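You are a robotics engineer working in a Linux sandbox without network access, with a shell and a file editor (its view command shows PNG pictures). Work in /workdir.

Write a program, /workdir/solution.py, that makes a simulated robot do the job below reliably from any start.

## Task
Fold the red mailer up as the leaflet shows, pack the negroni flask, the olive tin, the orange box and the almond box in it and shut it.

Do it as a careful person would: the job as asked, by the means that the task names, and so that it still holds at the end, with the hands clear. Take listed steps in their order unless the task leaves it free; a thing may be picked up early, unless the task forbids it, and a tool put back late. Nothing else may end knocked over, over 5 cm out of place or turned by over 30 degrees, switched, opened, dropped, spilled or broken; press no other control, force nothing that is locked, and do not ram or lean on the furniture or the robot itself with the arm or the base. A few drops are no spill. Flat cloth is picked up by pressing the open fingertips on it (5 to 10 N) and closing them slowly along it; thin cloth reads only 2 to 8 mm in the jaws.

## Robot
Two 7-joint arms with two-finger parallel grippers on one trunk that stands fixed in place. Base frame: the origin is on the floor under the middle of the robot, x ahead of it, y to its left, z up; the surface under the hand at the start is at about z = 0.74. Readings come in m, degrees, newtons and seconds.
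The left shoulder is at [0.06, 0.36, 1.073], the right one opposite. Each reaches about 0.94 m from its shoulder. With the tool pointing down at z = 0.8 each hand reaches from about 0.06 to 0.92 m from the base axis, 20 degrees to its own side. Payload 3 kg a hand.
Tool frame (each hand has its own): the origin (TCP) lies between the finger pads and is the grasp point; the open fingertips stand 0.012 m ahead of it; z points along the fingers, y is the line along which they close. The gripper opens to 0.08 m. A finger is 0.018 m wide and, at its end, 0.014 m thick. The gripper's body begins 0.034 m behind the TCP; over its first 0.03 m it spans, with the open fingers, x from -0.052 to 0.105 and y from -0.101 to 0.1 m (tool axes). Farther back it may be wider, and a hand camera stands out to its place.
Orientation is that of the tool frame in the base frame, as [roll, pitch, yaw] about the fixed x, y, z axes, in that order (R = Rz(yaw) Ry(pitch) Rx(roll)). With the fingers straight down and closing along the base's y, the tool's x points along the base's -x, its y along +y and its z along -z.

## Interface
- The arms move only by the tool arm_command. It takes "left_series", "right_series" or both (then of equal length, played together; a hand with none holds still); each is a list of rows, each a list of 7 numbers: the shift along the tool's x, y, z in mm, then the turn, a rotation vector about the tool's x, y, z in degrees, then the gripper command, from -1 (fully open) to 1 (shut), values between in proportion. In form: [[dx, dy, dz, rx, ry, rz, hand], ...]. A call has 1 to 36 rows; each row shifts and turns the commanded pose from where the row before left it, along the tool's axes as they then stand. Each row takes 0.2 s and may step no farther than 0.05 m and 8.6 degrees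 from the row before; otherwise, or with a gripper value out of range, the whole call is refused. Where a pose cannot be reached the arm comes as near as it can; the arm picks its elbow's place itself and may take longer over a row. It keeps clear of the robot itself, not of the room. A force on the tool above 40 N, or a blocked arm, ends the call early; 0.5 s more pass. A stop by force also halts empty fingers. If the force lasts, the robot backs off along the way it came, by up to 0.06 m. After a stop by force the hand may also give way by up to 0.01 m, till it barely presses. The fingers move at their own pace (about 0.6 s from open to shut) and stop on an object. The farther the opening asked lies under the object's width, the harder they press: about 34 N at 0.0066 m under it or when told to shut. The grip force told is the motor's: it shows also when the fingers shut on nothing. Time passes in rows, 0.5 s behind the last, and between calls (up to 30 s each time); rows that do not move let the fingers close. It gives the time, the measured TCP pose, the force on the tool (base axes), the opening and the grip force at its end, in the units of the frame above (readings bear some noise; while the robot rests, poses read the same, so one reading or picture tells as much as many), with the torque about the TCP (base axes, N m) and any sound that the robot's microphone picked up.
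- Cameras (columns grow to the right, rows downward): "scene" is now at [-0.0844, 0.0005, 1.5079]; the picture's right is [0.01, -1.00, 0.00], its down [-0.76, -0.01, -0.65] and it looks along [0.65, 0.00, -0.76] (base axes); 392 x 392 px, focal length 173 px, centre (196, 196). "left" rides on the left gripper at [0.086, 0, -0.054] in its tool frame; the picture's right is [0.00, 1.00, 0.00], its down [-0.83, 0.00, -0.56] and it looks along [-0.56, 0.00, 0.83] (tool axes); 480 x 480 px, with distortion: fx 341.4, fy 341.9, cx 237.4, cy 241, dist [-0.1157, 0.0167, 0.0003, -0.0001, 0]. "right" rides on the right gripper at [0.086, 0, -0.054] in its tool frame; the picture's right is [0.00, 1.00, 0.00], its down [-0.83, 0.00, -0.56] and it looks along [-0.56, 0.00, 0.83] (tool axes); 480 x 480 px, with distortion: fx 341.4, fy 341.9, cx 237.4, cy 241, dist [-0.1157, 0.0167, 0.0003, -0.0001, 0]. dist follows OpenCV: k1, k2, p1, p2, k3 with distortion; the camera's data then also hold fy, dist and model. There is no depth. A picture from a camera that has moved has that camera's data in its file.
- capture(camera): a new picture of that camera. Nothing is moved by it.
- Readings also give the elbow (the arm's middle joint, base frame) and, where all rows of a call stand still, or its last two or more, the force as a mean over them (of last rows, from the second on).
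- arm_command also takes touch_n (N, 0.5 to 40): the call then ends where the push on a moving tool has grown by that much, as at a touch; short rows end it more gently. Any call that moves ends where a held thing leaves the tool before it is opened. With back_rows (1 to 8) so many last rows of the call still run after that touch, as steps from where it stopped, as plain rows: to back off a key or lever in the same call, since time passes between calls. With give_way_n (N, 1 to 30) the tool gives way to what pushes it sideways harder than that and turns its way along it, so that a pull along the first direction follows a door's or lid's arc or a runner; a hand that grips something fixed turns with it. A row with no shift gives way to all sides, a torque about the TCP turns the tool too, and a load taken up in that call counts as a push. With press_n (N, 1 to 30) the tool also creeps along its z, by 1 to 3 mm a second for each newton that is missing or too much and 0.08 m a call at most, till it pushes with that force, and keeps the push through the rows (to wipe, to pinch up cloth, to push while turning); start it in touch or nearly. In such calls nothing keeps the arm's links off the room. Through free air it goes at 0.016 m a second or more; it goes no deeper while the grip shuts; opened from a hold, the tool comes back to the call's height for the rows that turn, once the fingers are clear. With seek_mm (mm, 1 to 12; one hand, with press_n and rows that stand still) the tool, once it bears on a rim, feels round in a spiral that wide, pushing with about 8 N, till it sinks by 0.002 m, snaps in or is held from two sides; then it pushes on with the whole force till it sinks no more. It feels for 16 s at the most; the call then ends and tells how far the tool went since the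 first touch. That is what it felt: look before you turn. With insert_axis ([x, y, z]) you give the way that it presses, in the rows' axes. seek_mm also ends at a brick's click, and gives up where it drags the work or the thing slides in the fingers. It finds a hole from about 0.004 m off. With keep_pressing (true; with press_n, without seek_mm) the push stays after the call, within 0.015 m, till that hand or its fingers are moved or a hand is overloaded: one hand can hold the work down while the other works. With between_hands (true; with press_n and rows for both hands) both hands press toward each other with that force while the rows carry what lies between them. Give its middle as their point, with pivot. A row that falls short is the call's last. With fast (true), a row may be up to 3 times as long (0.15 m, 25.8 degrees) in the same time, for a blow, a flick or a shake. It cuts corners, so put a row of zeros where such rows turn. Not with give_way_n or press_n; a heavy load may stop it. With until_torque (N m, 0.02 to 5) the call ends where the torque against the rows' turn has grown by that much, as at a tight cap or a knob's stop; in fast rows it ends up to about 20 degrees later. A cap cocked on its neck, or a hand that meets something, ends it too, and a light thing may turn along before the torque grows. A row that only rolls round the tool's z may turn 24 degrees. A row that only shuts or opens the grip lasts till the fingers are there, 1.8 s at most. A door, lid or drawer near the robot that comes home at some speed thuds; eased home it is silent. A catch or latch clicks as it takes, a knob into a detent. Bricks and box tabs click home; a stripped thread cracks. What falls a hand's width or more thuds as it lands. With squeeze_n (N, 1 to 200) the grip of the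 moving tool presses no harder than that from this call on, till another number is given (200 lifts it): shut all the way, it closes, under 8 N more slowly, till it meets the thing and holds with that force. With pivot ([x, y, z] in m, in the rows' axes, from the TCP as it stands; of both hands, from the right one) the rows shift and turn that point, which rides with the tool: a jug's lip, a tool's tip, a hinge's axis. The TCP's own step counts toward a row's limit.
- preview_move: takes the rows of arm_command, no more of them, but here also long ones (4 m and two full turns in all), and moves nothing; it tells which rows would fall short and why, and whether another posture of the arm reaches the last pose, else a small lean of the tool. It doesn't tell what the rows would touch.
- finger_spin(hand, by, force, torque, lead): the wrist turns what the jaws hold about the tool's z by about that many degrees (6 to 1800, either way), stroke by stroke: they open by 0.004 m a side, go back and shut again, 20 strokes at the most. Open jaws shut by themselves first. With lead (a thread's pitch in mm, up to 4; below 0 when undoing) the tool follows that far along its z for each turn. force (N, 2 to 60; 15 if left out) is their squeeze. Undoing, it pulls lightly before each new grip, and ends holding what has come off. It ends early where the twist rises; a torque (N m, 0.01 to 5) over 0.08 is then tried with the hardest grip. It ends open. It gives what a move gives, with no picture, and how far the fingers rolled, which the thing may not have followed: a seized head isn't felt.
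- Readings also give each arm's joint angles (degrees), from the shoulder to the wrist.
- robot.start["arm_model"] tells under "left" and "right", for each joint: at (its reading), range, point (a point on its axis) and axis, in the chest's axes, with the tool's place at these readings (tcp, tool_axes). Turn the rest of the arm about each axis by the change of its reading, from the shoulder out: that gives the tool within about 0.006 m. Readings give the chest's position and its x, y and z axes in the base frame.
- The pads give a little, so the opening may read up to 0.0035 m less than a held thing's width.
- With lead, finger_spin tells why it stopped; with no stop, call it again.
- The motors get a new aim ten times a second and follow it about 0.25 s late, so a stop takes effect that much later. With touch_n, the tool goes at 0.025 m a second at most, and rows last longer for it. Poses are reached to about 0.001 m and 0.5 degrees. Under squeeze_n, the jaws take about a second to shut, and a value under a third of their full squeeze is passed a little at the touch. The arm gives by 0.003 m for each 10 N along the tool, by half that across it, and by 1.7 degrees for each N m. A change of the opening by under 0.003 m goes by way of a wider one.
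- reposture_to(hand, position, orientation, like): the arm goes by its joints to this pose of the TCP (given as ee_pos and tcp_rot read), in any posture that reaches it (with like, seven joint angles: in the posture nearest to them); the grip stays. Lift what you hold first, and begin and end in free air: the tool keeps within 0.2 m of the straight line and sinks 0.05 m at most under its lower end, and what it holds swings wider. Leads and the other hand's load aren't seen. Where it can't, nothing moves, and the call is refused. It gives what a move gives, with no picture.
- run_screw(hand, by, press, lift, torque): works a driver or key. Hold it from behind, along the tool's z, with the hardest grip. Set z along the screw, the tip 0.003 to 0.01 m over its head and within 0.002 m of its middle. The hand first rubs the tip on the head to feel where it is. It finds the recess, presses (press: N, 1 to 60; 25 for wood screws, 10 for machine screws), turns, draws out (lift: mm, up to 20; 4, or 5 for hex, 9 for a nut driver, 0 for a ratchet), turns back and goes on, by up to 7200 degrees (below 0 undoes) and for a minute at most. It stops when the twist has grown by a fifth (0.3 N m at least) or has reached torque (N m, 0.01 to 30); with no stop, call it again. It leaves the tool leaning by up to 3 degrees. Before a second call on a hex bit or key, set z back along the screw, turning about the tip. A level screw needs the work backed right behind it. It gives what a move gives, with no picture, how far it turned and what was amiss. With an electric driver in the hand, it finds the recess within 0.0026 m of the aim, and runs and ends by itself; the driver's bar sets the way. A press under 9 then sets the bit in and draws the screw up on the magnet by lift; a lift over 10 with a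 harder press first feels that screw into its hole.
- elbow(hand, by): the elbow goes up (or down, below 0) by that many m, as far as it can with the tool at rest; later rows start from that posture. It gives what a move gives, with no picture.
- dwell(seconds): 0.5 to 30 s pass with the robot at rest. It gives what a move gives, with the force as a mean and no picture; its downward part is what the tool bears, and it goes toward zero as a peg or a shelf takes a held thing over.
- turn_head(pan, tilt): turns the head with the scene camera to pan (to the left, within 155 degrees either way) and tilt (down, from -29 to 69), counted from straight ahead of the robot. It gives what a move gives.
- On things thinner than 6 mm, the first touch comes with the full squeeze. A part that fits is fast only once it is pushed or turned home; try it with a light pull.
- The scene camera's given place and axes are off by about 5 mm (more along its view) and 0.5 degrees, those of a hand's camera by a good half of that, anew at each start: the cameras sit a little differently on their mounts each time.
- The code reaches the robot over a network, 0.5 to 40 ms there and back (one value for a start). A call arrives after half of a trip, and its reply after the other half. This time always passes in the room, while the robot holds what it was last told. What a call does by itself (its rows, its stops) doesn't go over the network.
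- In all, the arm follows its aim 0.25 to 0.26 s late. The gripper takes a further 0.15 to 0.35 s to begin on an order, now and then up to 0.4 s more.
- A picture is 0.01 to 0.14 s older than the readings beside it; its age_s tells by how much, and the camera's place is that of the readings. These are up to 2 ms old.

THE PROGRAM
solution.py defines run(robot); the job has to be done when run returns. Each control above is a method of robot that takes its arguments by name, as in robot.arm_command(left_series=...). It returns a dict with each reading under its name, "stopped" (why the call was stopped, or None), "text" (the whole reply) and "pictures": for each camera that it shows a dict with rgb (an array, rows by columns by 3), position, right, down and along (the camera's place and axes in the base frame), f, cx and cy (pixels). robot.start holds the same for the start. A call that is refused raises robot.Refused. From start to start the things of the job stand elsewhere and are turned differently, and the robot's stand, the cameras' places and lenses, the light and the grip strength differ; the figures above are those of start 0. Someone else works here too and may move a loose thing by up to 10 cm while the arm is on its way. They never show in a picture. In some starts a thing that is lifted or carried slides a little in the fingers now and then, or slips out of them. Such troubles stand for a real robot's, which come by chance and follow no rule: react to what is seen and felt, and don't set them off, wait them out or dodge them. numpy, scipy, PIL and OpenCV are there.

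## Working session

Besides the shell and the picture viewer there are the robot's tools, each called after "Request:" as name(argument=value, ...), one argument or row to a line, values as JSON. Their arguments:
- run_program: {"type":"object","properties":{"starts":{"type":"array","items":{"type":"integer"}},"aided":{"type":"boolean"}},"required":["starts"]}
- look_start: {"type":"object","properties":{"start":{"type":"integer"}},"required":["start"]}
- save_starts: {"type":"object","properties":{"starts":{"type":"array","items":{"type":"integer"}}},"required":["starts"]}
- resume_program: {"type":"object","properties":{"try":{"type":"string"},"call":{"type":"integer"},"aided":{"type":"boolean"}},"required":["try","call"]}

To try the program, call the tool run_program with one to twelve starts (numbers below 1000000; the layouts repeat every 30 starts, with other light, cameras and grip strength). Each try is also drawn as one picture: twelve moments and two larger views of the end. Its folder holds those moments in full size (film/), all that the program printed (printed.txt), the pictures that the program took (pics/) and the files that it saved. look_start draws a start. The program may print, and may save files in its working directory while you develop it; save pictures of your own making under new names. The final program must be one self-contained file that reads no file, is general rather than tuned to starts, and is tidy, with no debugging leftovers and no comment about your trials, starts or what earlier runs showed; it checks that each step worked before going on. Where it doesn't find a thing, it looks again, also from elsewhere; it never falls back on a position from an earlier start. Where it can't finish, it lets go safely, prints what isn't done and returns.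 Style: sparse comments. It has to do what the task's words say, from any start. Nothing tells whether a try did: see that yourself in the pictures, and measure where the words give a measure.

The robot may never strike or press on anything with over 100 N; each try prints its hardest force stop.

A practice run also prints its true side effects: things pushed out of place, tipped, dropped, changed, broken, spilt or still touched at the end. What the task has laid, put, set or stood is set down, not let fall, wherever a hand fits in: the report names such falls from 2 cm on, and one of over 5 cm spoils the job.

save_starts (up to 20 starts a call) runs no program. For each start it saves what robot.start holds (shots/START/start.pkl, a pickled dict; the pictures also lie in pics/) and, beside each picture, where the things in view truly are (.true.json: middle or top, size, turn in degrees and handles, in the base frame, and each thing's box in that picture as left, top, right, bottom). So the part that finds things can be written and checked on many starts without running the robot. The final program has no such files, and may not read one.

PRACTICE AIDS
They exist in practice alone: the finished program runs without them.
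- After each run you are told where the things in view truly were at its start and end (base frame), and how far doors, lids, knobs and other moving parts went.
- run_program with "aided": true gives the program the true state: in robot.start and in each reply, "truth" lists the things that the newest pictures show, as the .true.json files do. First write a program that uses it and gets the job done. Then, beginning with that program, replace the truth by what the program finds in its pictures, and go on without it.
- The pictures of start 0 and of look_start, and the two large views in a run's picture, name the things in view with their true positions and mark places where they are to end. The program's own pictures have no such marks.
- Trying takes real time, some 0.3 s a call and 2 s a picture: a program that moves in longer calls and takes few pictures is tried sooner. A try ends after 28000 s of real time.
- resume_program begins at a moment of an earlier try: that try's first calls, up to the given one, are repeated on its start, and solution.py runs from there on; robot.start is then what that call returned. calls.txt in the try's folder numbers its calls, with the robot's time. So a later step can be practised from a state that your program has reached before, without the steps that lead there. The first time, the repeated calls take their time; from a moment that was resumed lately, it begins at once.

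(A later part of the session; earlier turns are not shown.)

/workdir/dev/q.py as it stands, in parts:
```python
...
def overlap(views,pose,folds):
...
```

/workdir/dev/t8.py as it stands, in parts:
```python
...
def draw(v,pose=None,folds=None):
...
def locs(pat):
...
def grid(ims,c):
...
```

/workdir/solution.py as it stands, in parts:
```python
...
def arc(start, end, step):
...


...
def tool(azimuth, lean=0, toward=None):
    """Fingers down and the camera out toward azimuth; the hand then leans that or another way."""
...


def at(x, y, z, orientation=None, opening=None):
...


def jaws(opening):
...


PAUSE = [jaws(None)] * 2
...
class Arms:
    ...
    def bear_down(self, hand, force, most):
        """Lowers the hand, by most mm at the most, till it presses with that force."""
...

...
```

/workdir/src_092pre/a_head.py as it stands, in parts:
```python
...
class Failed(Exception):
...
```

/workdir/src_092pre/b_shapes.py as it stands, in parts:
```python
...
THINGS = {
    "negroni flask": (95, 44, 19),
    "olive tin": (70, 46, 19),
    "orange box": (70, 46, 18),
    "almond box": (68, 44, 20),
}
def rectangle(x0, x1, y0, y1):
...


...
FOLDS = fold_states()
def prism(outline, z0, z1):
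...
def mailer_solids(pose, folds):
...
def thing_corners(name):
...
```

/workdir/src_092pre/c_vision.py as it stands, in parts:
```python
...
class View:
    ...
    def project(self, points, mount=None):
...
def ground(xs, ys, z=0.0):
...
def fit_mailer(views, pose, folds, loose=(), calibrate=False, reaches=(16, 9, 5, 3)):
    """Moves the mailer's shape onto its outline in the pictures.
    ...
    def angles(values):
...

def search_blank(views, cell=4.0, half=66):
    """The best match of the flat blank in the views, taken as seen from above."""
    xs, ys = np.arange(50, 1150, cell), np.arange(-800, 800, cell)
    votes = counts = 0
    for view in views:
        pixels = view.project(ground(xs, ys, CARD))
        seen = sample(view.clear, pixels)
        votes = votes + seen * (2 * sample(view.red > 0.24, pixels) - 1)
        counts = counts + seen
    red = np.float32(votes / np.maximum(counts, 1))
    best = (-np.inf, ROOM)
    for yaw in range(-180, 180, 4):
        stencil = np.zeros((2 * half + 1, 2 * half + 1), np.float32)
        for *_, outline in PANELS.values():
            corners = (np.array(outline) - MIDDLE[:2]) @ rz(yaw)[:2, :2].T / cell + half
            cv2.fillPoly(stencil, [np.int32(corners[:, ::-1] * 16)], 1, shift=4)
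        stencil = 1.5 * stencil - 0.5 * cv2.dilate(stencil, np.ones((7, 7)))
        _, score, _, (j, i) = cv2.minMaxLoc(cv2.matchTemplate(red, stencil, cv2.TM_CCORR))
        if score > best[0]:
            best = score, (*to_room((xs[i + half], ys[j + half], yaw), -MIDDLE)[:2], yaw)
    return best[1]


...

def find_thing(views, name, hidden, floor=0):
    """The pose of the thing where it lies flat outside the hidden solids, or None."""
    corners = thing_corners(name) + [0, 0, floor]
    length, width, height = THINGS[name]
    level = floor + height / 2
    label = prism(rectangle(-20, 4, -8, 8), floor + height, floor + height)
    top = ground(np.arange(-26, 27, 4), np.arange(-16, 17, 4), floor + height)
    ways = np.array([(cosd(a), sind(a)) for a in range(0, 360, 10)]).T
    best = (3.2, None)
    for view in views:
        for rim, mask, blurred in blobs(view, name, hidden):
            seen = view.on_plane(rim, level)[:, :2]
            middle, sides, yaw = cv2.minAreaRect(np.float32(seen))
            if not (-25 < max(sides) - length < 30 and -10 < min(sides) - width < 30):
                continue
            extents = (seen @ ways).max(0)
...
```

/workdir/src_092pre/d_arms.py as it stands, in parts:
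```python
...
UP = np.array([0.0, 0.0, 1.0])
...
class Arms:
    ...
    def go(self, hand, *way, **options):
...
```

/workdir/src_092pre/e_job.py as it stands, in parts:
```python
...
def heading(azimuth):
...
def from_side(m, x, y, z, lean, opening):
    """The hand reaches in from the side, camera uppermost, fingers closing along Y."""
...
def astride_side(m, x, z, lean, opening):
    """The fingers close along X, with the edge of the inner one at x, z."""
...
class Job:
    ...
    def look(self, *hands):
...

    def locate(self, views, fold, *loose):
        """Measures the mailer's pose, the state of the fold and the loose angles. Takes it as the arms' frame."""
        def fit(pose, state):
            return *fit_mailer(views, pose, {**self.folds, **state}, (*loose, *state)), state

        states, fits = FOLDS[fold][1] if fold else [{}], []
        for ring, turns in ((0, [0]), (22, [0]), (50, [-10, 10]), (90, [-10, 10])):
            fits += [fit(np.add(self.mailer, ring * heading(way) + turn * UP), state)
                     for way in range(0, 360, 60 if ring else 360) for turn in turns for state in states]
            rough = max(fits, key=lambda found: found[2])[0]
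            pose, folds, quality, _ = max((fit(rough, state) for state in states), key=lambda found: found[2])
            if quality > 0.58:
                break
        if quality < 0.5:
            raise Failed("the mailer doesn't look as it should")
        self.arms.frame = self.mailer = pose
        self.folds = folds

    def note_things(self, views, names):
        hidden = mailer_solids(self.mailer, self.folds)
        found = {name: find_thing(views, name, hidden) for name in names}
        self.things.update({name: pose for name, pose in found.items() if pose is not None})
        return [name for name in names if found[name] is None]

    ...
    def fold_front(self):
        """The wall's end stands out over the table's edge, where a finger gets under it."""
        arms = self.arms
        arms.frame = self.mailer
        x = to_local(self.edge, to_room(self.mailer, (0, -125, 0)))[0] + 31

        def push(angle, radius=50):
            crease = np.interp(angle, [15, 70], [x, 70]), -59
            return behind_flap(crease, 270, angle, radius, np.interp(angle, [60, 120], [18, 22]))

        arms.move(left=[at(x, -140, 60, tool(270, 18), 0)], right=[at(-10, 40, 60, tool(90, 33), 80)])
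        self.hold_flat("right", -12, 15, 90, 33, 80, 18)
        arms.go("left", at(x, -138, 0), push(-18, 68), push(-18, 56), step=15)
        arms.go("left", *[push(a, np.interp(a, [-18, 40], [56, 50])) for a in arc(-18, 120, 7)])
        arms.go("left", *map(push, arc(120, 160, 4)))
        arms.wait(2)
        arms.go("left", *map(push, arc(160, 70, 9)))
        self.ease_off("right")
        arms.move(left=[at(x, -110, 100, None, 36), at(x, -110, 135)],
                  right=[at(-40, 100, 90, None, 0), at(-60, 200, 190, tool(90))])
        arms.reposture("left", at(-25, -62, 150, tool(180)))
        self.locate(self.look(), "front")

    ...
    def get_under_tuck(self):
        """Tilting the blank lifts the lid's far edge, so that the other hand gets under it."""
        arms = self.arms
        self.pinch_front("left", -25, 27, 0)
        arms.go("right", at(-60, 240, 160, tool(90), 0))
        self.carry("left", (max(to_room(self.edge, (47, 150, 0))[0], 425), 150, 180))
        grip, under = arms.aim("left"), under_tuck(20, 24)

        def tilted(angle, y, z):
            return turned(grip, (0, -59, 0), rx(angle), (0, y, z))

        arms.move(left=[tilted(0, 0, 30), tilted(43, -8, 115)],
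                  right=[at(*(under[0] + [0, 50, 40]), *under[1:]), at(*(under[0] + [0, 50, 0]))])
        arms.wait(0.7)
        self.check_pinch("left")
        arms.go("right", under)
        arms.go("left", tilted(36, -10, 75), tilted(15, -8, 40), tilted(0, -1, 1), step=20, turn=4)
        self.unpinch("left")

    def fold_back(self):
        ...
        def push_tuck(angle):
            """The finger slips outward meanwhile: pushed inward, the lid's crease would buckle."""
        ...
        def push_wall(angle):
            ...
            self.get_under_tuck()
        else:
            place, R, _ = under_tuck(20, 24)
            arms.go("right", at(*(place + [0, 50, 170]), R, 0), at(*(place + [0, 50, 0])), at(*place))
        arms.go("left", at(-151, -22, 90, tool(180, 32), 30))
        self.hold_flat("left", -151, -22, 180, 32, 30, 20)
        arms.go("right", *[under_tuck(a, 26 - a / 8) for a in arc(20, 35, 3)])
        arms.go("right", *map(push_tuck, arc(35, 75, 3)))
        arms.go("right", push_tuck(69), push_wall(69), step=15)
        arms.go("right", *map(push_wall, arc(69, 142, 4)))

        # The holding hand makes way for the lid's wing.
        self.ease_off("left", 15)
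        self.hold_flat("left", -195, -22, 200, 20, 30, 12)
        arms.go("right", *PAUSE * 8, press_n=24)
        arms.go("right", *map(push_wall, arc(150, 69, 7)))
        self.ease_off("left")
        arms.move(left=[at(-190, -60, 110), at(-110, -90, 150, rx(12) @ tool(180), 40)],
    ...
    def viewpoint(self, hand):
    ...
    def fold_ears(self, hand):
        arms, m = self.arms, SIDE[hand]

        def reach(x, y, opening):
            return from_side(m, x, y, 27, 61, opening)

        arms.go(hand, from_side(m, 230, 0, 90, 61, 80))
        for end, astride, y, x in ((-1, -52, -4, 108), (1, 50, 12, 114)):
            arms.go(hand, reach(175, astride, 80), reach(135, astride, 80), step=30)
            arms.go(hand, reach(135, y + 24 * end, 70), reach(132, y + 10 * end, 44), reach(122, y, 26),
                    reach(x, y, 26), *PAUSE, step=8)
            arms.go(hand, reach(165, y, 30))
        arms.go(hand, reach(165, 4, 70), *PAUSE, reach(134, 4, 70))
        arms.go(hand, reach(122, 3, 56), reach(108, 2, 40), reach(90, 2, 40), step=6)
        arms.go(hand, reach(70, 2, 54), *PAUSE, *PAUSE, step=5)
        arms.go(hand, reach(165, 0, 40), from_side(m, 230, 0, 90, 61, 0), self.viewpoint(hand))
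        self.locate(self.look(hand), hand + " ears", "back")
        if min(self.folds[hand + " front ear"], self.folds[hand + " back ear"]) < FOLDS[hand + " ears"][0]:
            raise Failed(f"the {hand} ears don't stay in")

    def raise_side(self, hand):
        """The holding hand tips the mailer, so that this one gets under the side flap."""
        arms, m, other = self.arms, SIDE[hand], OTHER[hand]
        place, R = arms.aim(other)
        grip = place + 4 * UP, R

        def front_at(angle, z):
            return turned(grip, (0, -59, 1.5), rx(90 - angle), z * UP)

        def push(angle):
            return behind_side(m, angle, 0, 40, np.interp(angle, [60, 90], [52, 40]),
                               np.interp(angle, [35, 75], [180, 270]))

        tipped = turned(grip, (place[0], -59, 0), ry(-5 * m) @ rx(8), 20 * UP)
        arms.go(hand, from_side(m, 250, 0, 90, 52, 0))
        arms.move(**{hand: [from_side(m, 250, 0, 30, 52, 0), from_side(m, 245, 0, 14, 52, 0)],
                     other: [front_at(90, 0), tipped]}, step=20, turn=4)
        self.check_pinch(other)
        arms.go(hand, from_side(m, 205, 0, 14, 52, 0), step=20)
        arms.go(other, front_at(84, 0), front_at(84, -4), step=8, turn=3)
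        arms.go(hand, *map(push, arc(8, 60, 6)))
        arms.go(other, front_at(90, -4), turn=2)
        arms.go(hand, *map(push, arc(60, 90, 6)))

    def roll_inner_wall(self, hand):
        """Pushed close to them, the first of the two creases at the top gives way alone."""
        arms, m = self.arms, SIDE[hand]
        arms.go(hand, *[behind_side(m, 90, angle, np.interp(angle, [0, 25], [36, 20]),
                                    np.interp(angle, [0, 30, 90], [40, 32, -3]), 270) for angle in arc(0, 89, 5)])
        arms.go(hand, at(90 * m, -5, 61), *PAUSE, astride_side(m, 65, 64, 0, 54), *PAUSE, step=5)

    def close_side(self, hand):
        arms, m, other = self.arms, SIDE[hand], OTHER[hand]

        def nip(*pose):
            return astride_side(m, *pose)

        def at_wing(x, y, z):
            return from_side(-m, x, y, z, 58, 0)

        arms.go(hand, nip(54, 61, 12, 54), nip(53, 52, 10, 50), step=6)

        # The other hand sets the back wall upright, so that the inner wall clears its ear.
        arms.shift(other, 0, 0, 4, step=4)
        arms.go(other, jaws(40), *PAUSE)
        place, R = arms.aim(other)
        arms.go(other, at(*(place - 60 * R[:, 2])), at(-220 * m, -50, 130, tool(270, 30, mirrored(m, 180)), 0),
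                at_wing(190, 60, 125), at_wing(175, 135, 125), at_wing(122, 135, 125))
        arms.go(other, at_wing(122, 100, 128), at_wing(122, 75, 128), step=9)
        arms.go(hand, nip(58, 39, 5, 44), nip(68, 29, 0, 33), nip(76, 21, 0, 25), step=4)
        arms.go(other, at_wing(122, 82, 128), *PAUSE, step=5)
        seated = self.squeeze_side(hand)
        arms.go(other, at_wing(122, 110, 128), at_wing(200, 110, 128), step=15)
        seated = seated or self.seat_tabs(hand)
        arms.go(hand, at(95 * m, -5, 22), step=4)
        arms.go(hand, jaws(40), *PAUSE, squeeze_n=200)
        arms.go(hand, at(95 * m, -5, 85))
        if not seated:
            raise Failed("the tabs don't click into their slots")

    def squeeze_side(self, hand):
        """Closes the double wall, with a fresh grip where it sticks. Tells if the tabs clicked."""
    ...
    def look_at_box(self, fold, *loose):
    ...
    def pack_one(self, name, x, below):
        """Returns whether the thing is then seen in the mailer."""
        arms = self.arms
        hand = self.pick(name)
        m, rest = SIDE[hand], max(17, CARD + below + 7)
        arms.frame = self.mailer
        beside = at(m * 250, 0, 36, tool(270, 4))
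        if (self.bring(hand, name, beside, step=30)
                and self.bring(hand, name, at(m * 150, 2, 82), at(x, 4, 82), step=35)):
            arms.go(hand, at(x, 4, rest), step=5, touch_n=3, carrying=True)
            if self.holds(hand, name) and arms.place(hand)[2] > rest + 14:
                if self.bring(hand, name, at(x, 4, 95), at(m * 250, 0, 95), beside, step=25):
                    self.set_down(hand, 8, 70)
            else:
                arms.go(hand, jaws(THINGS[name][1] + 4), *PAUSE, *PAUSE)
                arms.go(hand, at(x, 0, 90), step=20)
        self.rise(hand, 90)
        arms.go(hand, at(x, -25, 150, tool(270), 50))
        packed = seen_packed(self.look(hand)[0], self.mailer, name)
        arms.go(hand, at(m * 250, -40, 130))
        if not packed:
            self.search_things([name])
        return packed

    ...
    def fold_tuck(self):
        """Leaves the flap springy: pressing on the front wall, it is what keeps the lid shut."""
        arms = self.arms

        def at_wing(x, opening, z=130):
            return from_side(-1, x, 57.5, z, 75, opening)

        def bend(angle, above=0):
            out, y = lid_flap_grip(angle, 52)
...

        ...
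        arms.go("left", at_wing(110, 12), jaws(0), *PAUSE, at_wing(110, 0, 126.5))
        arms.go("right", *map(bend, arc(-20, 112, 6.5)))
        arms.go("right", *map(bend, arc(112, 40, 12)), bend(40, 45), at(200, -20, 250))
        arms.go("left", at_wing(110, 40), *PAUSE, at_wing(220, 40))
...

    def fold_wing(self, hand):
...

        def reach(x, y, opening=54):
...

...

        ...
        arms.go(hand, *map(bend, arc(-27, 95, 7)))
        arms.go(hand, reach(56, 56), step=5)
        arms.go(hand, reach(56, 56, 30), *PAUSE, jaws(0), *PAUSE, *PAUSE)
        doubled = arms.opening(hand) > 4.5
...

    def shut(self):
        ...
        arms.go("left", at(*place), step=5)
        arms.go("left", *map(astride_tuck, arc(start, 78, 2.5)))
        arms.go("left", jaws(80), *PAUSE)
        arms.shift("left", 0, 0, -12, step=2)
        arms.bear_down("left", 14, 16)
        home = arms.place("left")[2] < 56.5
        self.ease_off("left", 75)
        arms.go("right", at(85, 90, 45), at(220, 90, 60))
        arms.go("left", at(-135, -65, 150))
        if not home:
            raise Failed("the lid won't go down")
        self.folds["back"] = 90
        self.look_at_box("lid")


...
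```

```bash
cd /workdir && python3 - <<'E'
import re
p='src/c_vision.py'; s=open(p).read()
s=s.replace('''def search_blank(views''','''def overlap(views, pose, folds):
    """How well the mailer's shape covers the red in the pictures, from 0 to 1."""
    both = either = 0
    for view in views:
        cover, red = np.zeros(view.light.shape, np.uint8), view.red > 0.24
        for solid in mailer_solids(pose, folds):
            cv2.fillPoly(cover, [cv2.convexHull(np.int32(view.project(solid) * 16))], 1, shift=4)
        both += (view.clear * (cover & red)).sum()
        either += (view.clear * (cover | red)).sum()
    return both / max(either, 1)


def search_blank(views''')
s=s.replace('''def find_thing(views, name, hidden, floor=0):''','''def find_thing(views, name, hidden):''')
s=s.replace('''    corners = thing_corners(name) + [0, 0, floor]
    length, width, height = THINGS[name]
    level = floor + height / 2
    label = prism(rectangle(-20, 4, -8, 8), floor + height, floor + height)
    top = ground(np.arange(-26, 27, 4), np.arange(-16, 17, 4), floor + height)
''','''    corners = thing_corners(name)
    length, width, height = THINGS[name]
    level = height / 2
    label = prism(rectangle(-20, 4, -8, 8), height, height)
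    top = ground(np.arange(-26, 27, 4), np.arange(-16, 17, 4), height)
''')
open(p,'w').write(s)
p='src/e_job.py'; s=open(p).read()
old=s[s.index('    def locate(self'):s.index('    def note_things')]
new='''    def locate(self, views, fold, *loose):
        """Measures the mailer's pose, which becomes the arms' frame, the fold's state and the loose angles."""
        states = FOLDS[fold][1] if fold else [{}]

        def best(poses):
            fits = [fit_mailer(views, pose, {**self.folds, **state}, (*loose, *state))
                    for pose in poses for state in states]
            return max(fits, key=lambda fit: fit[2] + 2 * overlap(views, *fit[:2]))

        for ring, turns in ((0, [0]), (22, [0]), (50, [-10, 10]), (90, [-10, 10])):
            rough = best(np.add(self.mailer, ring * heading(way) + turn * UP)
                         for way in range(0, 360, 60 if ring else 360) for turn in turns)
            pose, folds, quality = best(rough[:1])
            if quality > 0.58:
                self.arms.frame = self.mailer = pose
                self.folds = folds
                return
        raise Failed("the mailer doesn't look as it should")

'''
s=s.replace(old,new)
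s=s.replace('''        arms.go(hand, reach(165, 0, 40), from_side(m, 230, 0, 90, 61, 0), self.viewpoint(hand))
        self.locate(self.look(hand), hand + " ears", "back")
''','''        arms.go(hand, reach(165, 0, 40), from_side(m, 230, 0, 90, 61, 0))
        views = self.look(hand)
        arms.go(hand, self.viewpoint(hand))
        self.locate(views + self.look(hand), hand + " ears", "back")
''')
open(p,'w').write(s)
E
grep -n "find_thing" src/*.py; SCENE=0 dev/b
```

```text
src/c_vision.py:267:def find_thing(views, name, hidden):
src/e_job.py:200:        found = {name: find_thing(views, name, hidden) for name in names}
```

Request:
run_program(
  starts=[147,148],
  aided=true,
)

```text
start 147: the program ran to its end; ended at 691 s after 378 calls; force stops 0; side effects: none; picture: runs/093_start147/film.png
truly, at the start (base frame, m): red mailer middle [0.537, -0.193, 0.741], turned -79.0 degrees; negroni flask middle [0.493, 0.279, 0.749], turned -50.0 degrees; red mailer inside top [0.541, -0.193, 0.743], turned -79.0 degrees; olive tin middle [0.63, 0.131, 0.749], turned -117.0 degrees; orange box middle [0.735, -0.383, 0.749], turned -83.0 degrees; almond box middle [0.58, -0.496, 0.75], turned 64.0 degrees; red mailer left inner wall middle [0.5, -0.004, 0.741], turned to 0.0 degrees (shut 90.0, open 0.0); red mailer right inner wall middle [0.574, -0.383, 0.741], turned to 0.0 degrees (shut 90.0, open 0.0); red mailer right wall top middle [0.567, -0.351, 0.741], turned to 0.0 degrees (shut 90.0, open 0.0); red mailer left wall top middle [0.506, -0.035, 0.741], turned to 0.0 degrees (shut 90.0, open 0.0); red mailer left back ear middle [0.599, -0.058, 0.741], turned to 0.0 degrees (shut 90.0, open 0.0); red mailer right front ear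 middle [0.474, -0.329, 0.741], turned to -0.0 degrees (shut 90.0, open 0.0); red mailer right outer wall middle [0.561, -0.319, 0.741], turned to -0.0 degrees (shut 90.0, open 0.0); red mailer left lid wing middle [0.689, -0.053, 0.741], turned to 0.0 degrees (shut 90.0, open 0.0); red mailer left outer wall middle [0.512, -0.068, 0.741], turned to -0.0 degrees (shut 90.0, open 0.0); red mailer right back ear middle [0.645, -0.296, 0.741], turned to 0.0 degrees (shut 90.0, open 0.0)
truly, at the end (base frame, m): red mailer left wall top middle [0.596, 0.088, 0.801], turned to 81.0 degrees (shut 90.0, open 0.0); red mailer right wall top middle [0.591, -0.103, 0.801], turned to 81.2 degrees (shut 90.0, open 0.0); red mailer left lid wing middle [0.596, 0.078, 0.776], turned to 93.4 degrees (shut 90.0, open 0.0); red mailer left outer wall middle [0.596, 0.091, 0.771], turned to 89.6 degrees (shut 90.0, open 0.0); red mailer left inner wall middle [0.596, 0.084, 0.773], turned to 98.2 degrees (shut 90.0, open 0.0); red mailer right lid wing middle [0.591, -0.093, 0.776], turned to 92.9 degrees (shut 90.0, open 0.0); red mailer right outer wall middle [0.591, -0.106, 0.771], turned to 89.6 degrees (shut 90.0, open 0.0); red mailer right inner wall middle [0.591, -0.099, 0.773], turned to 98.0 degrees (shut 90.0, open 0.0); red mailer lid middle [0.594, -0.008, 0.798], turned to 91.1 degrees (shut 90.0, open 0.0); red mailer front wall middle [0.534, -0.006, 0.771], turned to 88.6 degrees (shut 90.0, open 0.0); red mailer tuck flap middle [0.537, -0.006, 0.77], turned to 88.4 degrees (shut 90.0, open 0.0); red mailer back wall middle [0.652, -0.009, 0.771], turned to 91.2 degrees (shut 90.0, open 0.0)
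truly, parts that move: red mailer left inner wall turns from 90 (shut) to 0 (open) degrees: 0 at the start, 0 to 104 on the way, 98.2 at the end; red mailer right inner wall turns from 90 (shut) to 0 (open) degrees: 0 at the start, 0 to 109.4 on the way, 98 at the end; red mailer right wall top turns from 90 (shut) to 0 (open) degrees: 0 at the start, 0 to 98.2 on the way, 81.2 at the end; red mailer left wall top turns from 90 (shut) to 0 (open) degrees: 0 at the start, 0 to 99 on the way, 81 at the end; red mailer left back ear turns from 90 (shut) to 0 (open) degrees: 0 at the start, -31.9 to 153.3 on the way, 89.5 at the end; red mailer right front ear turns from 90 (shut) to 0 (open) degrees: -0 at the start, -60.4 to 150.7 on the way, 89.5 at the end; red mailer right outer wall turns from 90 (shut) to 0 (open) degrees: -0 at the start, -0.5 to 90.5 on the way, 89.6 at the end; red mailer left lid wing turns from 90 (shut) to 0 (open) degrees: 0 at the start, -0.3 to 172 on the way, 93.4 at the end

start 148: the program ran to its end; ended at 728 s after 418 calls; force stops 0; side effects: none; picture: runs/093_start148/film.png
truly, at the start (base frame, m): red mailer middle [0.553, 0.053, 0.741], turned -89.0 degrees; negroni flask middle [0.752, 0.405, 0.749], turned -67.0 degrees; red mailer inside top [0.557, 0.053, 0.743], turned -89.0 degrees; olive tin middle [0.704, 0.268, 0.749], turned -156.0 degrees; orange box middle [0.647, -0.288, 0.749], turned -16.0 degrees; almond box middle [0.754, -0.207, 0.75], turned 130.0 degrees; red mailer left inner wall middle [0.548, 0.246, 0.741], turned to 0.0 degrees (shut 90.0, open 0.0); red mailer left wall top middle [0.549, 0.214, 0.741], turned to 0.0 degrees (shut 90.0, open 0.0); red mailer right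 inner wall middle [0.558, -0.14, 0.741], turned to 0.0 degrees (shut 90.0, open 0.0); red mailer left outer wall middle [0.55, 0.181, 0.741], turned to -0.0 degrees (shut 90.0, open 0.0); red mailer left back ear middle [0.637, 0.176, 0.741], turned to 0.0 degrees (shut 90.0, open 0.0); red mailer right wall top middle [0.557, -0.108, 0.741], turned to 0.0 degrees (shut 90.0, open 0.0); red mailer right outer wall middle [0.556, -0.075, 0.741], turned to -0.0 degrees (shut 90.0, open 0.0); red mailer left front ear middle [0.463, 0.172, 0.741], turned to -0.0 degrees (shut 90.0, open 0.0); red mailer right front ear middle [0.469, -0.07, 0.741], turned to -0.0 degrees (shut 90.0, open 0.0); red mailer right back ear middle [0.643, -0.066, 0.741], turned to 0.0 degrees (shut 90.0, open 0.0)
truly, at the end (base frame, m): red mailer left wall top middle [0.6, 0.097, 0.801], turned to 81.6 degrees (shut 90.0, open 0.0); red mailer right wall top middle [0.597, -0.093, 0.801], turned to 80.9 degrees (shut 90.0, open 0.0); red mailer left outer wall middle [0.6, 0.1, 0.771], turned to 89.6 degrees (shut 90.0, open 0.0); red mailer right outer wall middle [0.597, -0.097, 0.771], turned to 89.6 degrees (shut 90.0, open 0.0); red mailer left lid wing middle [0.602, 0.088, 0.776], turned to 92.8 degrees (shut 90.0, open 0.0); red mailer left inner wall middle [0.6, 0.093, 0.772], turned to 97.6 degrees (shut 90.0, open 0.0); red mailer right inner wall middle [0.597, -0.089, 0.773], turned to 98.3 degrees (shut 90.0, open 0.0); red mailer right lid wing middle [0.599, -0.084, 0.776], turned to 93.0 degrees (shut 90.0, open 0.0); red mailer lid middle [0.601, 0.002, 0.798], turned to 92.7 degrees (shut 90.0, open 0.0)
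truly, parts that move: red mailer left inner wall turns from 90 (shut) to 0 (open) degrees: 0 at the start, 0 to 108.8 on the way, 97.6 at the end; red mailer left wall top turns from 90 (shut) to 0 (open) degrees: 0 at the start, -0.1 to 97.9 on the way, 81.6 at the end; red mailer right inner wall turns from 90 (shut) to 0 (open) degrees: 0 at the start, 0 to 108.5 on the way, 98.3 at the end; red mailer left outer wall turns from 90 (shut) to 0 (open) degrees: -0 at the start, -1.7 to 90.4 on the way, 89.6 at the end; red mailer left back ear turns from 90 (shut) to 0 (open) degrees: 0 at the start, -28.7 to 147 on the way, 89.5 at the end; red mailer right wall top turns from 90 (shut) to 0 (open) degrees: 0 at the start, 0 to 97.7 on the way, 80.9 at the end; red mailer right outer wall turns from 90 (shut) to 0 (open) degrees: -0 at the start, -0.4 to 90.5 on the way, 89.6 at the end; red mailer left front ear turns from 90 (shut) to 0 (open) degrees: -0 at the start, -62.5 to 148.6 on the way, 89.5 at the end
Looking again, since the lid panel doesn't stay folded.
```

```bash
cd /workdir && for r in runs/093*; do echo $r; grep -E "LOC|==" $r/trace.txt; done; sed -n '/STEP 11/,$p' runs/093_start148/trace.txt; cat > dev/q.py <<'E'
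exec(open('/workdir/dev/t8.py').read())
ims=[]
for d,e,V in locs(['093_start148']):
    if e['fold'] in ('lid','tuck'): ims+=[draw(v) for v in V()][:1]+[draw(v) for v in V()][1:2]
    if e['fold']=='right ears': ims+=[draw(v) for v in V()]
grid(ims,4)
E
python3 dev/q.py
```

```text
runs/093_start147
== STEP 0 find the mailer and the things call 0 real 0s robot 0s
== STEP 1 clear room for folding call 9 real 19s robot 8s
== STEP 2 bring the blank to the table's edge call 48 real 92s robot 70s
== STEP 3 fold the front wall call 89 real 206s robot 141s
 LOC 105 front [71, 73, 92] n=2 err[-0.4 -1.1]-0.3 f=89 lfe=-29 rfe=-32
== STEP 4 fold the back wall call 105 real 250s robot 171s
 LOC 143 back [44, 73, 87] n=2 err[-0.1 -0.9]+0.2 f=90 b=85 lbe=-7 rbe=-13
== STEP 5 fold the right side call 143 real 354s robot 236s
 LOC 154 None [82] n=2 err[-0.2 -1. ]+0.1 b=86
 LOC 168 right ears [74, 83, 81, 90] n=2 err[0.8 -1. ]+0.0 b=78 rfe=84 rbe=84
 LOC 195 None [90] n=2 err[0. -1.]-0.1 f=90 b=91
== STEP 6 fold the left side call 195 real 545s robot 346s
 LOC 203 None [83] n=2 err[-0.8 -1.3]-0.2 b=90
 LOC 217 left ears [66, 79, 72, 85] n=2 err[-0.2 -1.3]-0.2 b=90 lfe=83 lbe=81
 LOC 244 None [93] n=2 err[0.5 -1.9]+0.2 f=88 b=90
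== STEP 7 pack the four things call 244 real 744s robot 448s
 LOC 317 None [95] n=2 err[0.2 -1.9]+0.1 b=90
== STEP 8 fold the lid's tuck flap call 317 real 846s robot 554s
 LOC 327 tuck [86, 89] n=2 err[-0.3 -2.3]+0.8 b=90 t=60
== STEP 9 fold the lid's right wing call 327 real 878s robot 583s
 LOC 343 None [90] n=2 err[-0.3 -1.7]+0.2 b=89
== STEP 10 fold the lid's left wing call 343 real 916s robot 618s
 LOC 359 None [91] n=2 err[-0.4 -1.5]+0.6 b=89
== STEP 11 shut the lid call 359 real 956s robot 652s
 LOC 378 lid [66, 73, 72, 83] n=2 err[0.6 -0.7]-0.2 l=123 t=90
== DONE call 378 real 1000s robot 691s
runs/093_start148
== STEP 0 find the mailer and the things call 0 real 0s robot 0s
== STEP 1 clear room for folding call 9 real 17s robot 6s
== STEP 2 bring the blank to the table's edge call 68 real 117s robot 90s
== STEP 3 fold the front wall call 117 real 246s robot 171s
 LOC 132 front [69, 70, 85] n=2 err[0. 0.]-0.2 f=90 lfe=-31 rfe=-33
== STEP 4 fold the back wall call 132 real 287s robot 198s
 LOC 168 back [34, 70, 79] n=2 err[-0.6 -0.1]-0.4 f=91 b=83 lbe=-5 rbe=-10
== STEP 5 fold the right side call 168 real 379s robot 258s
 LOC 179 None [82] n=2 err[0.7 -0.5]+0.4 b=82
 LOC 193 right ears [69, 82, 77, 88] n=2 err[1.2 -1.2]+0.5 b=76 rfe=84 rbe=84
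 LOC 220 None [88] n=2 err[1.3 -1.5]-0.7 f=92 b=89
== STEP 6 fold the left side call 220 real 574s robot 368s
 LOC 228 None [83] n=2 err[-0.4 -1.7]-0.2 b=88
 LOC 242 left ears [68, 79, 74, 86] n=2 err[-0.2 -1.4]-0.4 b=88 lfe=80 lbe=81
 LOC 269 None [96] n=2 err[0.5 -1.2]+0.4 f=88 b=86
== STEP 7 pack the four things call 269 real 762s robot 468s
 LOC 342 None [96] n=2 err[0.9 -1. ]-0.5 b=88
== STEP 8 fold the lid's tuck flap call 342 real 861s robot 573s
 LOC 352 tuck [86, 87] n=2 err[0.4 -1. ]+0.4 b=88 t=61
== STEP 9 fold the lid's right wing call 352 real 894s robot 601s
 LOC 368 None [83] n=2 err[1.8 -1.2]-0.2 b=86
== STEP 10 fold the lid's left wing call 368 real 931s robot 636s
 LOC 384 None [80] n=2 err[0.8 -1.6]-0.3 b=90
== STEP 11 shut the lid call 384 real 973s robot 669s
 LOC 405 lid [58, 92, 100, 93] n=2 err[0.4 -0.2]-0.0 l=72 t=95
== LET GO Failed("the lid panel doesn't stay folded")
 LOC 418 lid [95, 94, 94, 95] n=2 [600.5 1.4 -91.2] f=87 b=92 l=87 t=88
== DONE call 418 real 1041s robot 728s
== STEP 11 shut the lid call 384 real 973s robot 669s
385 shut:1425 L[57 55 236]F[-1 0 0]w50 R[87 89 45]F[0 0 0]w0 box[1 -2 0]-0t0 
386 shut:1428 L[57 57 228]F[0 0 1]w50 R[85 79 45]F[1 0 1]w0 box[1 -2 0]-0t0 
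387 shut:1429 L[59 55 180]F[1 -1 2]w50 box[3 0 0]+1t0 tf=99 
388 shut:1430 L[59 -30 71]F[-2 -4 5]w50 R[86 79 46]F[0 3 2]w0 box[2 2 0]-0t0 l=79 
389 shut:1431 L[59 -30 71]F[-1 -1 0]w80 box[1 2 0]-0t0 
390 shut:1432 L[59 -30 60]F[0 -1 3]w80 box[1 2 0]-0t0 l=86 tf=93 
391 shut:1433 L[59 -29 56]F[0 -1 2]w80 box[1 2 0]-0t0 l=90 tf=90 
392 shut:1433 L[59 -29 54]F[0 -2 6]w80 box[1 2 0]-0t0 
393 shut:1433 L[59 -28 54]F[-1 -4 10]w80 box[1 2 0]-0t0 
394 shut:1433 L[59 -28 54]F[-1 -4 10]w80 box[1 2 0]-0t0 
395 shut:1433 L[59 -28 53]F[-3 -4 13]w80 box[1 2 0]-0t0 tf=87 
396 shut:1433 L[59 -28 53]F[-3 -4 12]w80 box[1 2 0]-0t0 
397 shut:1433 L[59 -28 53]F[-2 -5 14]w80 box[1 2 0]-0t0 l=93 
398 ease_off:1068<shut:1435 L[59 -25 55]F[0 1 2]w80 box[1 2 0]-0t0 
399 ease_off:1069<shut:1435 L[58 -24 125]F[-1 0 0]w80 box[1 2 0]-0t0 
400 shut:1436 R[220 89 60]F[0 1 0]w0 box[1 2 0]-0t0 
401 shut:1437 L[-132 -67 148]F[1 1 0]w80 box[1 2 0]-0t0 
402 look_at_box:1333 R[220 -21 159]F[0 0 0]w0 box[1 2 0]-0t0 
403 look_at_box:1334 L[-136 -100 219]F[0 0 1]w0 R[137 -99 215]F[0 0 0]w0 box[1 2 0]-0t0 
 LOC 405 lid [58, 92, 100, 93] n=2 err[0.4 -0.2]-0.0 l=72 t=95
== LET GO Failed("the lid panel doesn't stay folded")
407 let_go:786 L[498 146 300]F[0 0 0]w0 
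408 rise:872<let_go:787 L[498 146 299]F[0 0 0]w0 
409 let_go:786 R[493 -136 295]F[0 -1 0]w0 
410 rise:872<let_go:787 R[493 -136 295]F[0 1 1]w0 
411 take_stock:794 L[521 300 364]F[1 -1 0]w0 
412 take_stock:794 R[520 -300 365]F[1 1 1]w0 
413 look_over_table:812 L[691 307 298]F[1 0 0]w0 R[691 -308 300]F[0 0 0]w0 
416 look_over_table:812 L[521 304 365]F[0 1 -1]w0 R[517 -305 364]F[0 0 0]w0 
 LOC 418 lid [95, 94, 94, 95] n=2 [600.5 1.4 -91.2] f=87 b=92 l=87 t=88
== DONE call 418 real 1041s robot 728s
```

View /workdir/dev/v.png

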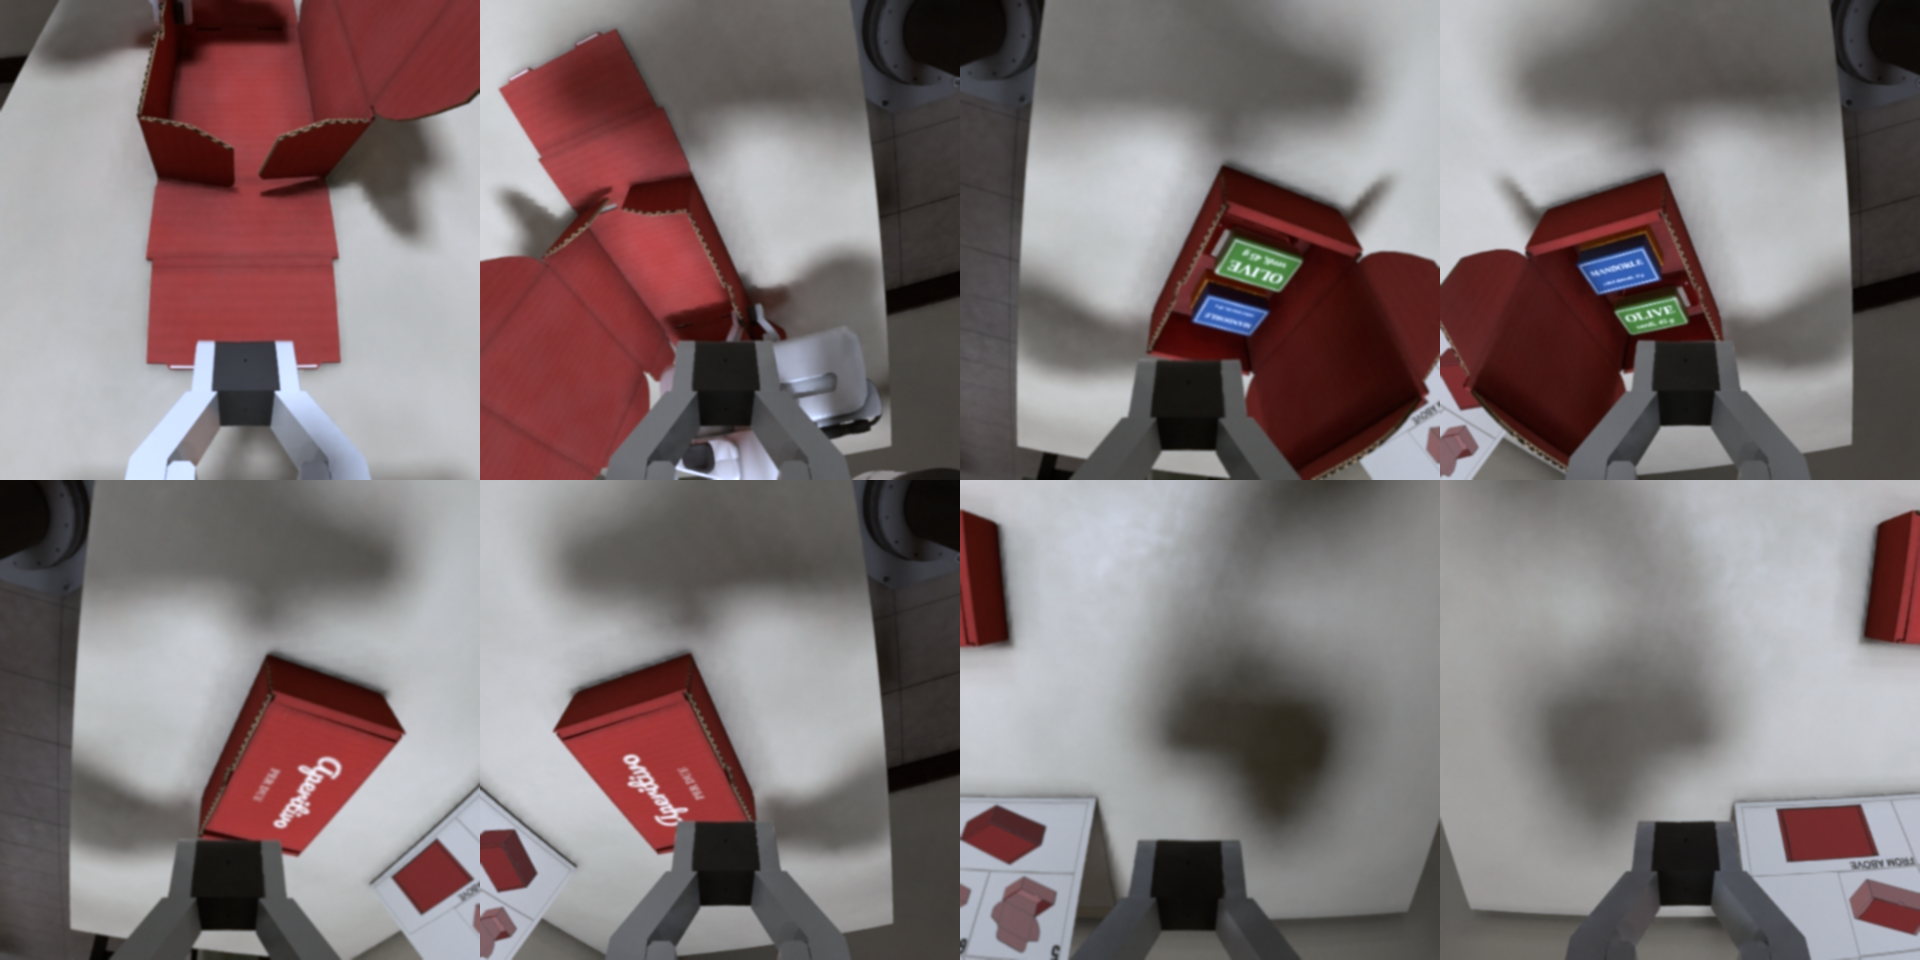

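```bash
cd /workdir && python3 - <<'E'
p='src/e_job.py'; s=open(p).read()
s=s.replace('''        arms.go("right", at(85, 90, 45), at(220, 90, 60))
        arms.go("left", at(-135, -65, 150))
        if not home:
            raise Failed("the lid won't go down")
        self.folds["back"] = 90
        self.look_at_box("lid")
''','''        arms.go("right", at(85, 90, 45), at(220, 90, 60), at(240, 0, 60))
        arms.go("left", at(-135, -65, 150), self.viewpoint("left"))
        if not home:
            raise Failed("the lid won't go down")
        self.folds["back"] = 90
        self.locate(self.look(), "lid")
''')
open(p,'w').write(s)
E
cat > dev/inj.py <<'E'
import sys
# inj.py KEY...   inserts failures into the built solution.py
s=open('/workdir/solution.py').read()
I={
 'front':('        arms.go("left", *[push(a, np.interp(a, [-18, 40], [56, 50])) for a in arc(-18, 120, 7)])\n',
   '        if _once("front"): arms.go("left", *[push(a, np.interp(a, [-18, 40], [56, 50])) for a in arc(-18, 65, 7)]); raise Failed("INJ front")\n'),
 'pinch':('        arms.go("right", at(-60, 240, 160, tool(90), 0))\n','        if _once("pinch"): raise Failed("INJ pinch")\n'),
 'tilt':('        arms.go("right", under)\n','        if _once("tilt"): raise Failed("INJ tilt")\n'),
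 'back':('        arms.go("right", push_tuck(69), push_wall(69), step=15)\n','        if _once("back"): raise Failed("INJ back")\n'),
 'seat':('        seated = self.squeeze_side(hand)\n','        if hand=="right" and _once("seat"): raise Failed("INJ seat")\n'),
 'seatL':('        seated = self.squeeze_side(hand)\n','        if hand=="left" and _once("seatL"): raise Failed("INJ seatL")\n'),
 'raise':('        arms.go(other, front_at(90, -4), turn=2)\n','        if hand=="right" and _once("raise"): raise Failed("INJ raise")\n'),
 'roll':('        arms.go(hand, at(90 * m, -5, 61), *PAUSE, astride_side(m, 65, 64, 0, 54), *PAUSE, step=5)\n','        if hand=="left" and _once("roll"): raise Failed("INJ roll")\n'),
 'ears':('        arms.go(hand, from_side(m, 230, 0, 90, 61, 80))\n','        if hand=="left" and _once("ears"):\n            arms.go(hand, from_side(m, 230, 0, 90, 61, 0)); views=self.look(hand); arms.go(hand,self.viewpoint(hand)); self.locate(views+self.look(hand),hand+" ears","back"); raise Failed("INJ ears")\n'),
 'tuck':('        arms.go("right", *map(bend, arc(-20, 112, 6.5)))\n','        if _once("tuck"): arms.go("right", *map(bend, arc(-20, 35, 6.5))); raise Failed("INJ tuck")\n'),
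 'wing':('        arms.go(hand, reach(56, 56), step=5)\n','        if _once("wing"): raise Failed("INJ wing")\n'),
 'shut':('        arms.go("left", *map(astride_tuck, arc(start, 78, 2.5)))\n','        if _once("shut"): arms.go("left", *map(astride_tuck, arc(start, 60, 2.5))); raise Failed("INJ shut")\n'),
 'shut2':('        arms.bear_down("left", 14, 16)\n','        if _once("shut2"): raise Failed("INJ shut2")\n'),
 'wall':('        beside = at(m * 250, 0, 36, tool(270, 4))\n','        if name=="orange box" and _once("wall"): arms.go(hand, at(m * 250, 0, 36, tool(270, 4)), at(m*150,2,82), at(m*108,2,82)); arms.go(hand,jaws(54),*PAUSE); arms.go(hand,jaws(0),*PAUSE)\n'),
 'in':('        beside = at(m * 250, 0, 36, tool(270, 4))\n','        if name=="olive tin" and _once("in"): arms.go(hand, at(m * 250, 0, 36, tool(270, 4)), at(m*150,2,82), at(m*60,2,82)); arms.go(hand,jaws(54),*PAUSE); arms.go(hand,jaws(0),*PAUSE)\n'),
 'in1':('        beside = at(m * 250, 0, 36, tool(270, 4))\n','        if name=="negroni flask" and _once("in1"): arms.go(hand, at(m * 250, 0, 36, tool(270, 4)), at(m*150,2,82), at(5,2,82)); arms.go(hand,jaws(54),*PAUSE); arms.go(hand,jaws(0),*PAUSE)\n'),
}
for k in sys.argv[1:]:
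    a,b=I[k]; assert s.count(a)==1,k; s=s.replace(a,b+a)
s+='\n_DONE=set()\ndef _once(k):\n    return k not in _DONE and not _DONE.add(k)\n'
open('/workdir/solution.py','w').write(s)
E
SCENE=0 dev/b && python3 dev/inj.py front back seat ears tuck wing shut && python3 -c "exec(open('solution.py').read())"
```

```text
(no output)
```

Request:
run_program(
  starts=[149,154],
  aided=true,
)

```text
start 149: the program ran to its end; ended at 313 s after 182 calls; force stops 0; side effects: none; picture: runs/094_start149/film.png
truly, at the start (base frame, m): red mailer middle [0.465, 0.074, 0.741], turned -83.0 degrees; negroni flask middle [0.449, 0.361, 0.749], turned -1.0 degrees; red mailer inside top [0.469, 0.074, 0.743], turned -83.0 degrees; olive tin middle [0.66, 0.369, 0.749], turned 124.0 degrees; orange box middle [0.75, -0.156, 0.749], turned 153.0 degrees; almond box middle [0.497, -0.37, 0.75], turned 150.0 degrees; red mailer left back ear middle [0.536, 0.205, 0.741], turned to 0.0 degrees (shut 90.0, open 0.0); red mailer left inner wall middle [0.44, 0.265, 0.741], turned to 0.0 degrees (shut 90.0, open 0.0); red mailer right inner wall middle [0.49, -0.118, 0.741], turned to 0.0 degrees (shut 90.0, open 0.0); red mailer left wall top middle [0.444, 0.233, 0.741], turned to 0.0 degrees (shut 90.0, open 0.0); red mailer left lid wing middle [0.626, 0.204, 0.741], turned to 0.0 degrees (shut 90.0, open 0.0); red mailer right wall top middle [0.486, -0.086, 0.741], turned to 0.0 degrees (shut 90.0, open 0.0); red mailer left outer wall middle [0.448, 0.201, 0.741], turned to -0.0 degrees (shut 90.0, open 0.0); red mailer right back ear middle [0.567, -0.035, 0.741], turned to 0.0 degrees (shut 90.0, open 0.0); red mailer right outer wall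 middle [0.481, -0.053, 0.741], turned to -0.0 degrees (shut 90.0, open 0.0); red mailer right lid wing middle [0.654, -0.011, 0.741], turned to 0.0 degrees (shut 90.0, open 0.0)
truly, at the end (base frame, m): red mailer middle [0.465, 0.24, 0.767], turned 169.0 degrees; negroni flask middle [0.42, 0.456, 0.749], turned 1.0 degrees; red mailer inside top [0.464, 0.236, 0.766], turned 169.0 degrees; olive tin middle [0.544, 0.454, 0.749], turned 180.0 degrees; orange box middle [0.422, -0.456, 0.749], turned 180.0 degrees; almond box middle [0.542, -0.456, 0.75], turned -180.0 degrees; red mailer front wall middle [0.473, 0.283, 0.819], turned to 83.8 degrees (shut 90.0, open 0.0); red mailer left front ear middle [0.592, 0.272, 0.821], turned to -23.7 degrees (shut 90.0, open 0.0); red mailer right front ear middle [0.358, 0.315, 0.821], turned to -23.2 degrees (shut 90.0, open 0.0); red mailer left outer wall middle [0.591, 0.216, 0.767], turned to 0.9 degrees (shut 90.0, open 0.0); red mailer left wall top middle [0.623, 0.21, 0.767], turned to 0.3 degrees (shut 90.0, open 0.0); red mailer left inner wall middle [0.655, 0.203, 0.768], turned to 0.8 degrees (shut 90.0, open 0.0); red mailer right outer wall middle [0.339, 0.264, 0.767], turned to -0.5 degrees (shut 90.0, open 0.0); red mailer back wall middle [0.45, 0.158, 0.742], turned to 24.6 degrees (shut 90.0, open 0.0); red mailer left back ear middle [0.569, 0.137, 0.742], turned to 0.6 degrees (shut 90.0, open 0.0); red mailer right wall top middle [0.307, 0.27, 0.766], turned to 0.3 degrees (shut 90.0, open 0.0)
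truly, parts that move: red mailer left back ear turns from 90 (shut) to 0 (open) degrees: 0 at the start, 0 to 0.6 on the way, 0.6 at the end; red mailer left inner wall turns from 90 (shut) to 0 (open) degrees: 0 at the start, 0 to 1.1 on the way, 0.8 at the end; red mailer right inner wall turns from 90 (shut) to 0 (open) degrees: 0 at the start, 0 to 0 on the way, -0 at the end; red mailer left wall top turns from 90 (shut) to 0 (open) degrees: 0 at the start, 0 to 2.6 on the way, 0.3 at the end; red mailer left lid wing turns from 90 (shut) to 0 (open) degrees: 0 at the start, 0 to 0.5 on the way, 0.5 at the end; red mailer right wall top turns from 90 (shut) to 0 (open) degrees: 0 at the start, 0 to 0.5 on the way, 0.3 at the end; red mailer left outer wall turns from 90 (shut) to 0 (open) degrees: -0 at the start, -1.7 to 0.9 on the way, 0.9 at the end; red mailer right back ear turns from 90 (shut) to 0 (open) degrees: 0 at the start, 0 to 0.1 on the way, 0.1 at the end
Looking again, since INJ front.
Looking again, since INJ back.
FAILED fold the back wall the mailer doesn't look as it should

start 154: the program ran to its end; ended at 281 s after 156 calls; force stops 0; side effects: none; picture: runs/094_start154/film.png
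truly, at the start (base frame, m): red mailer middle [0.663, 0.06, 0.741], turned 74.0 degrees; negroni flask middle [0.753, 0.317, 0.749], turned 24.0 degrees; red mailer inside top [0.659, 0.061, 0.743], turned 74.0 degrees; olive tin middle [0.753, 0.451, 0.749], turned -129.0 degrees; orange box middle [0.559, -0.325, 0.749], turned 124.0 degrees; almond box middle [0.688, -0.201, 0.75], turned -81.0 degrees; red mailer left inner wall middle [0.61, -0.125, 0.741], turned to 0.0 degrees (shut 90.0, open 0.0); red mailer left wall top middle [0.619, -0.094, 0.741], turned to 0.0 degrees (shut 90.0, open 0.0); red mailer left front ear middle [0.714, -0.08, 0.741], turned to -0.0 degrees (shut 90.0, open 0.0); red mailer left outer wall middle [0.628, -0.063, 0.741], turned to -0.0 degrees (shut 90.0, open 0.0); red mailer left back ear middle [0.546, -0.032, 0.741], turned to 0.0 degrees (shut 90.0, open 0.0); red mailer front wall middle [0.748, 0.036, 0.741], turned to 0.0 degrees (shut 90.0, open 0.0); red mailer left lid wing middle [0.464, 0.004, 0.741], turned to 0.0 degrees (shut 90.0, open 0.0); red mailer back wall middle [0.578, 0.085, 0.741], turned to -0.0 degrees (shut 90.0, open 0.0)
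truly, at the end (base frame, m): red mailer middle [0.512, 0.228, 0.767], turned 170.0 degrees; negroni flask middle [0.541, 0.457, 0.749], turned 0.0 degrees; red mailer inside top [0.512, 0.224, 0.767], turned 170.0 degrees; olive tin middle [0.753, 0.451, 0.749], turned -129.0 degrees; orange box middle [0.54, -0.455, 0.749], turned -180.0 degrees; almond box middle [0.66, -0.455, 0.75], turned -180.0 degrees; red mailer front wall middle [0.52, 0.272, 0.82], turned to 83.7 degrees (shut 90.0, open 0.0); red mailer left front ear middle [0.639, 0.261, 0.822], turned to -23.9 degrees (shut 90.0, open 0.0); red mailer right front ear middle [0.406, 0.304, 0.823], turned to -30.1 degrees (shut 90.0, open 0.0); red mailer left outer wall middle [0.639, 0.206, 0.767], turned to 0.4 degrees (shut 90.0, open 0.0); red mailer right outer wall middle [0.386, 0.251, 0.766], turned to -0.9 degrees (shut 90.0, open 0.0); red mailer left wall top middle [0.671, 0.2, 0.768], turned to 0.7 degrees (shut 90.0, open 0.0); red mailer right wall top middle [0.354, 0.257, 0.766], turned to 0.3 degrees (shut 90.0, open 0.0); red mailer left inner wall middle [0.703, 0.194, 0.769], turned to 0.4 degrees (shut 90.0, open 0.0); red mailer back wall middle [0.498, 0.147, 0.742], turned to 25.3 degrees (shut 90.0, open 0.0); red mailer right inner wall middle [0.322, 0.262, 0.765], turned to -0.0 degrees (shut 90.0, open 0.0)
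truly, parts that move: red mailer left inner wall turns from 90 (shut) to 0 (open) degrees: 0 at the start, 0 to 0.5 on the way, 0.4 at the end; red mailer left wall top turns from 90 (shut) to 0 (open) degrees: 0 at the start, 0 to 2.5 on the way, 0.7 at the end; red mailer left front ear turns from 90 (shut) to 0 (open) degrees: -0 at the start, -62.5 to 0.1 on the way, -23.9 at the end; red mailer left outer wall turns from 90 (shut) to 0 (open) degrees: -0 at the start, -1.8 to 1.1 on the way, 0.4 at the end; red mailer left back ear turns from 90 (shut) to 0 (open) degrees: 0 at the start, 0 to 0.7 on the way, 0.6 at the end; red mailer front wall turns from 90 (shut) to 0 (open) degrees: 0 at the start, 0 to 156.2 on the way, 83.7 at the end; red mailer left lid wing turns from 90 (shut) to 0 (open) degrees: 0 at the start, 0 to 0.7 on the way, 0.7 at the end; red mailer back wall turns from 90 (shut) to 0 (open) degrees: -0 at the start, -0.2 to 65.7 on the way, 25.3 at the end
Looking again, since INJ front.
Looking again, since INJ back.
FAILED fold the back wall the mailer doesn't look as it should
```

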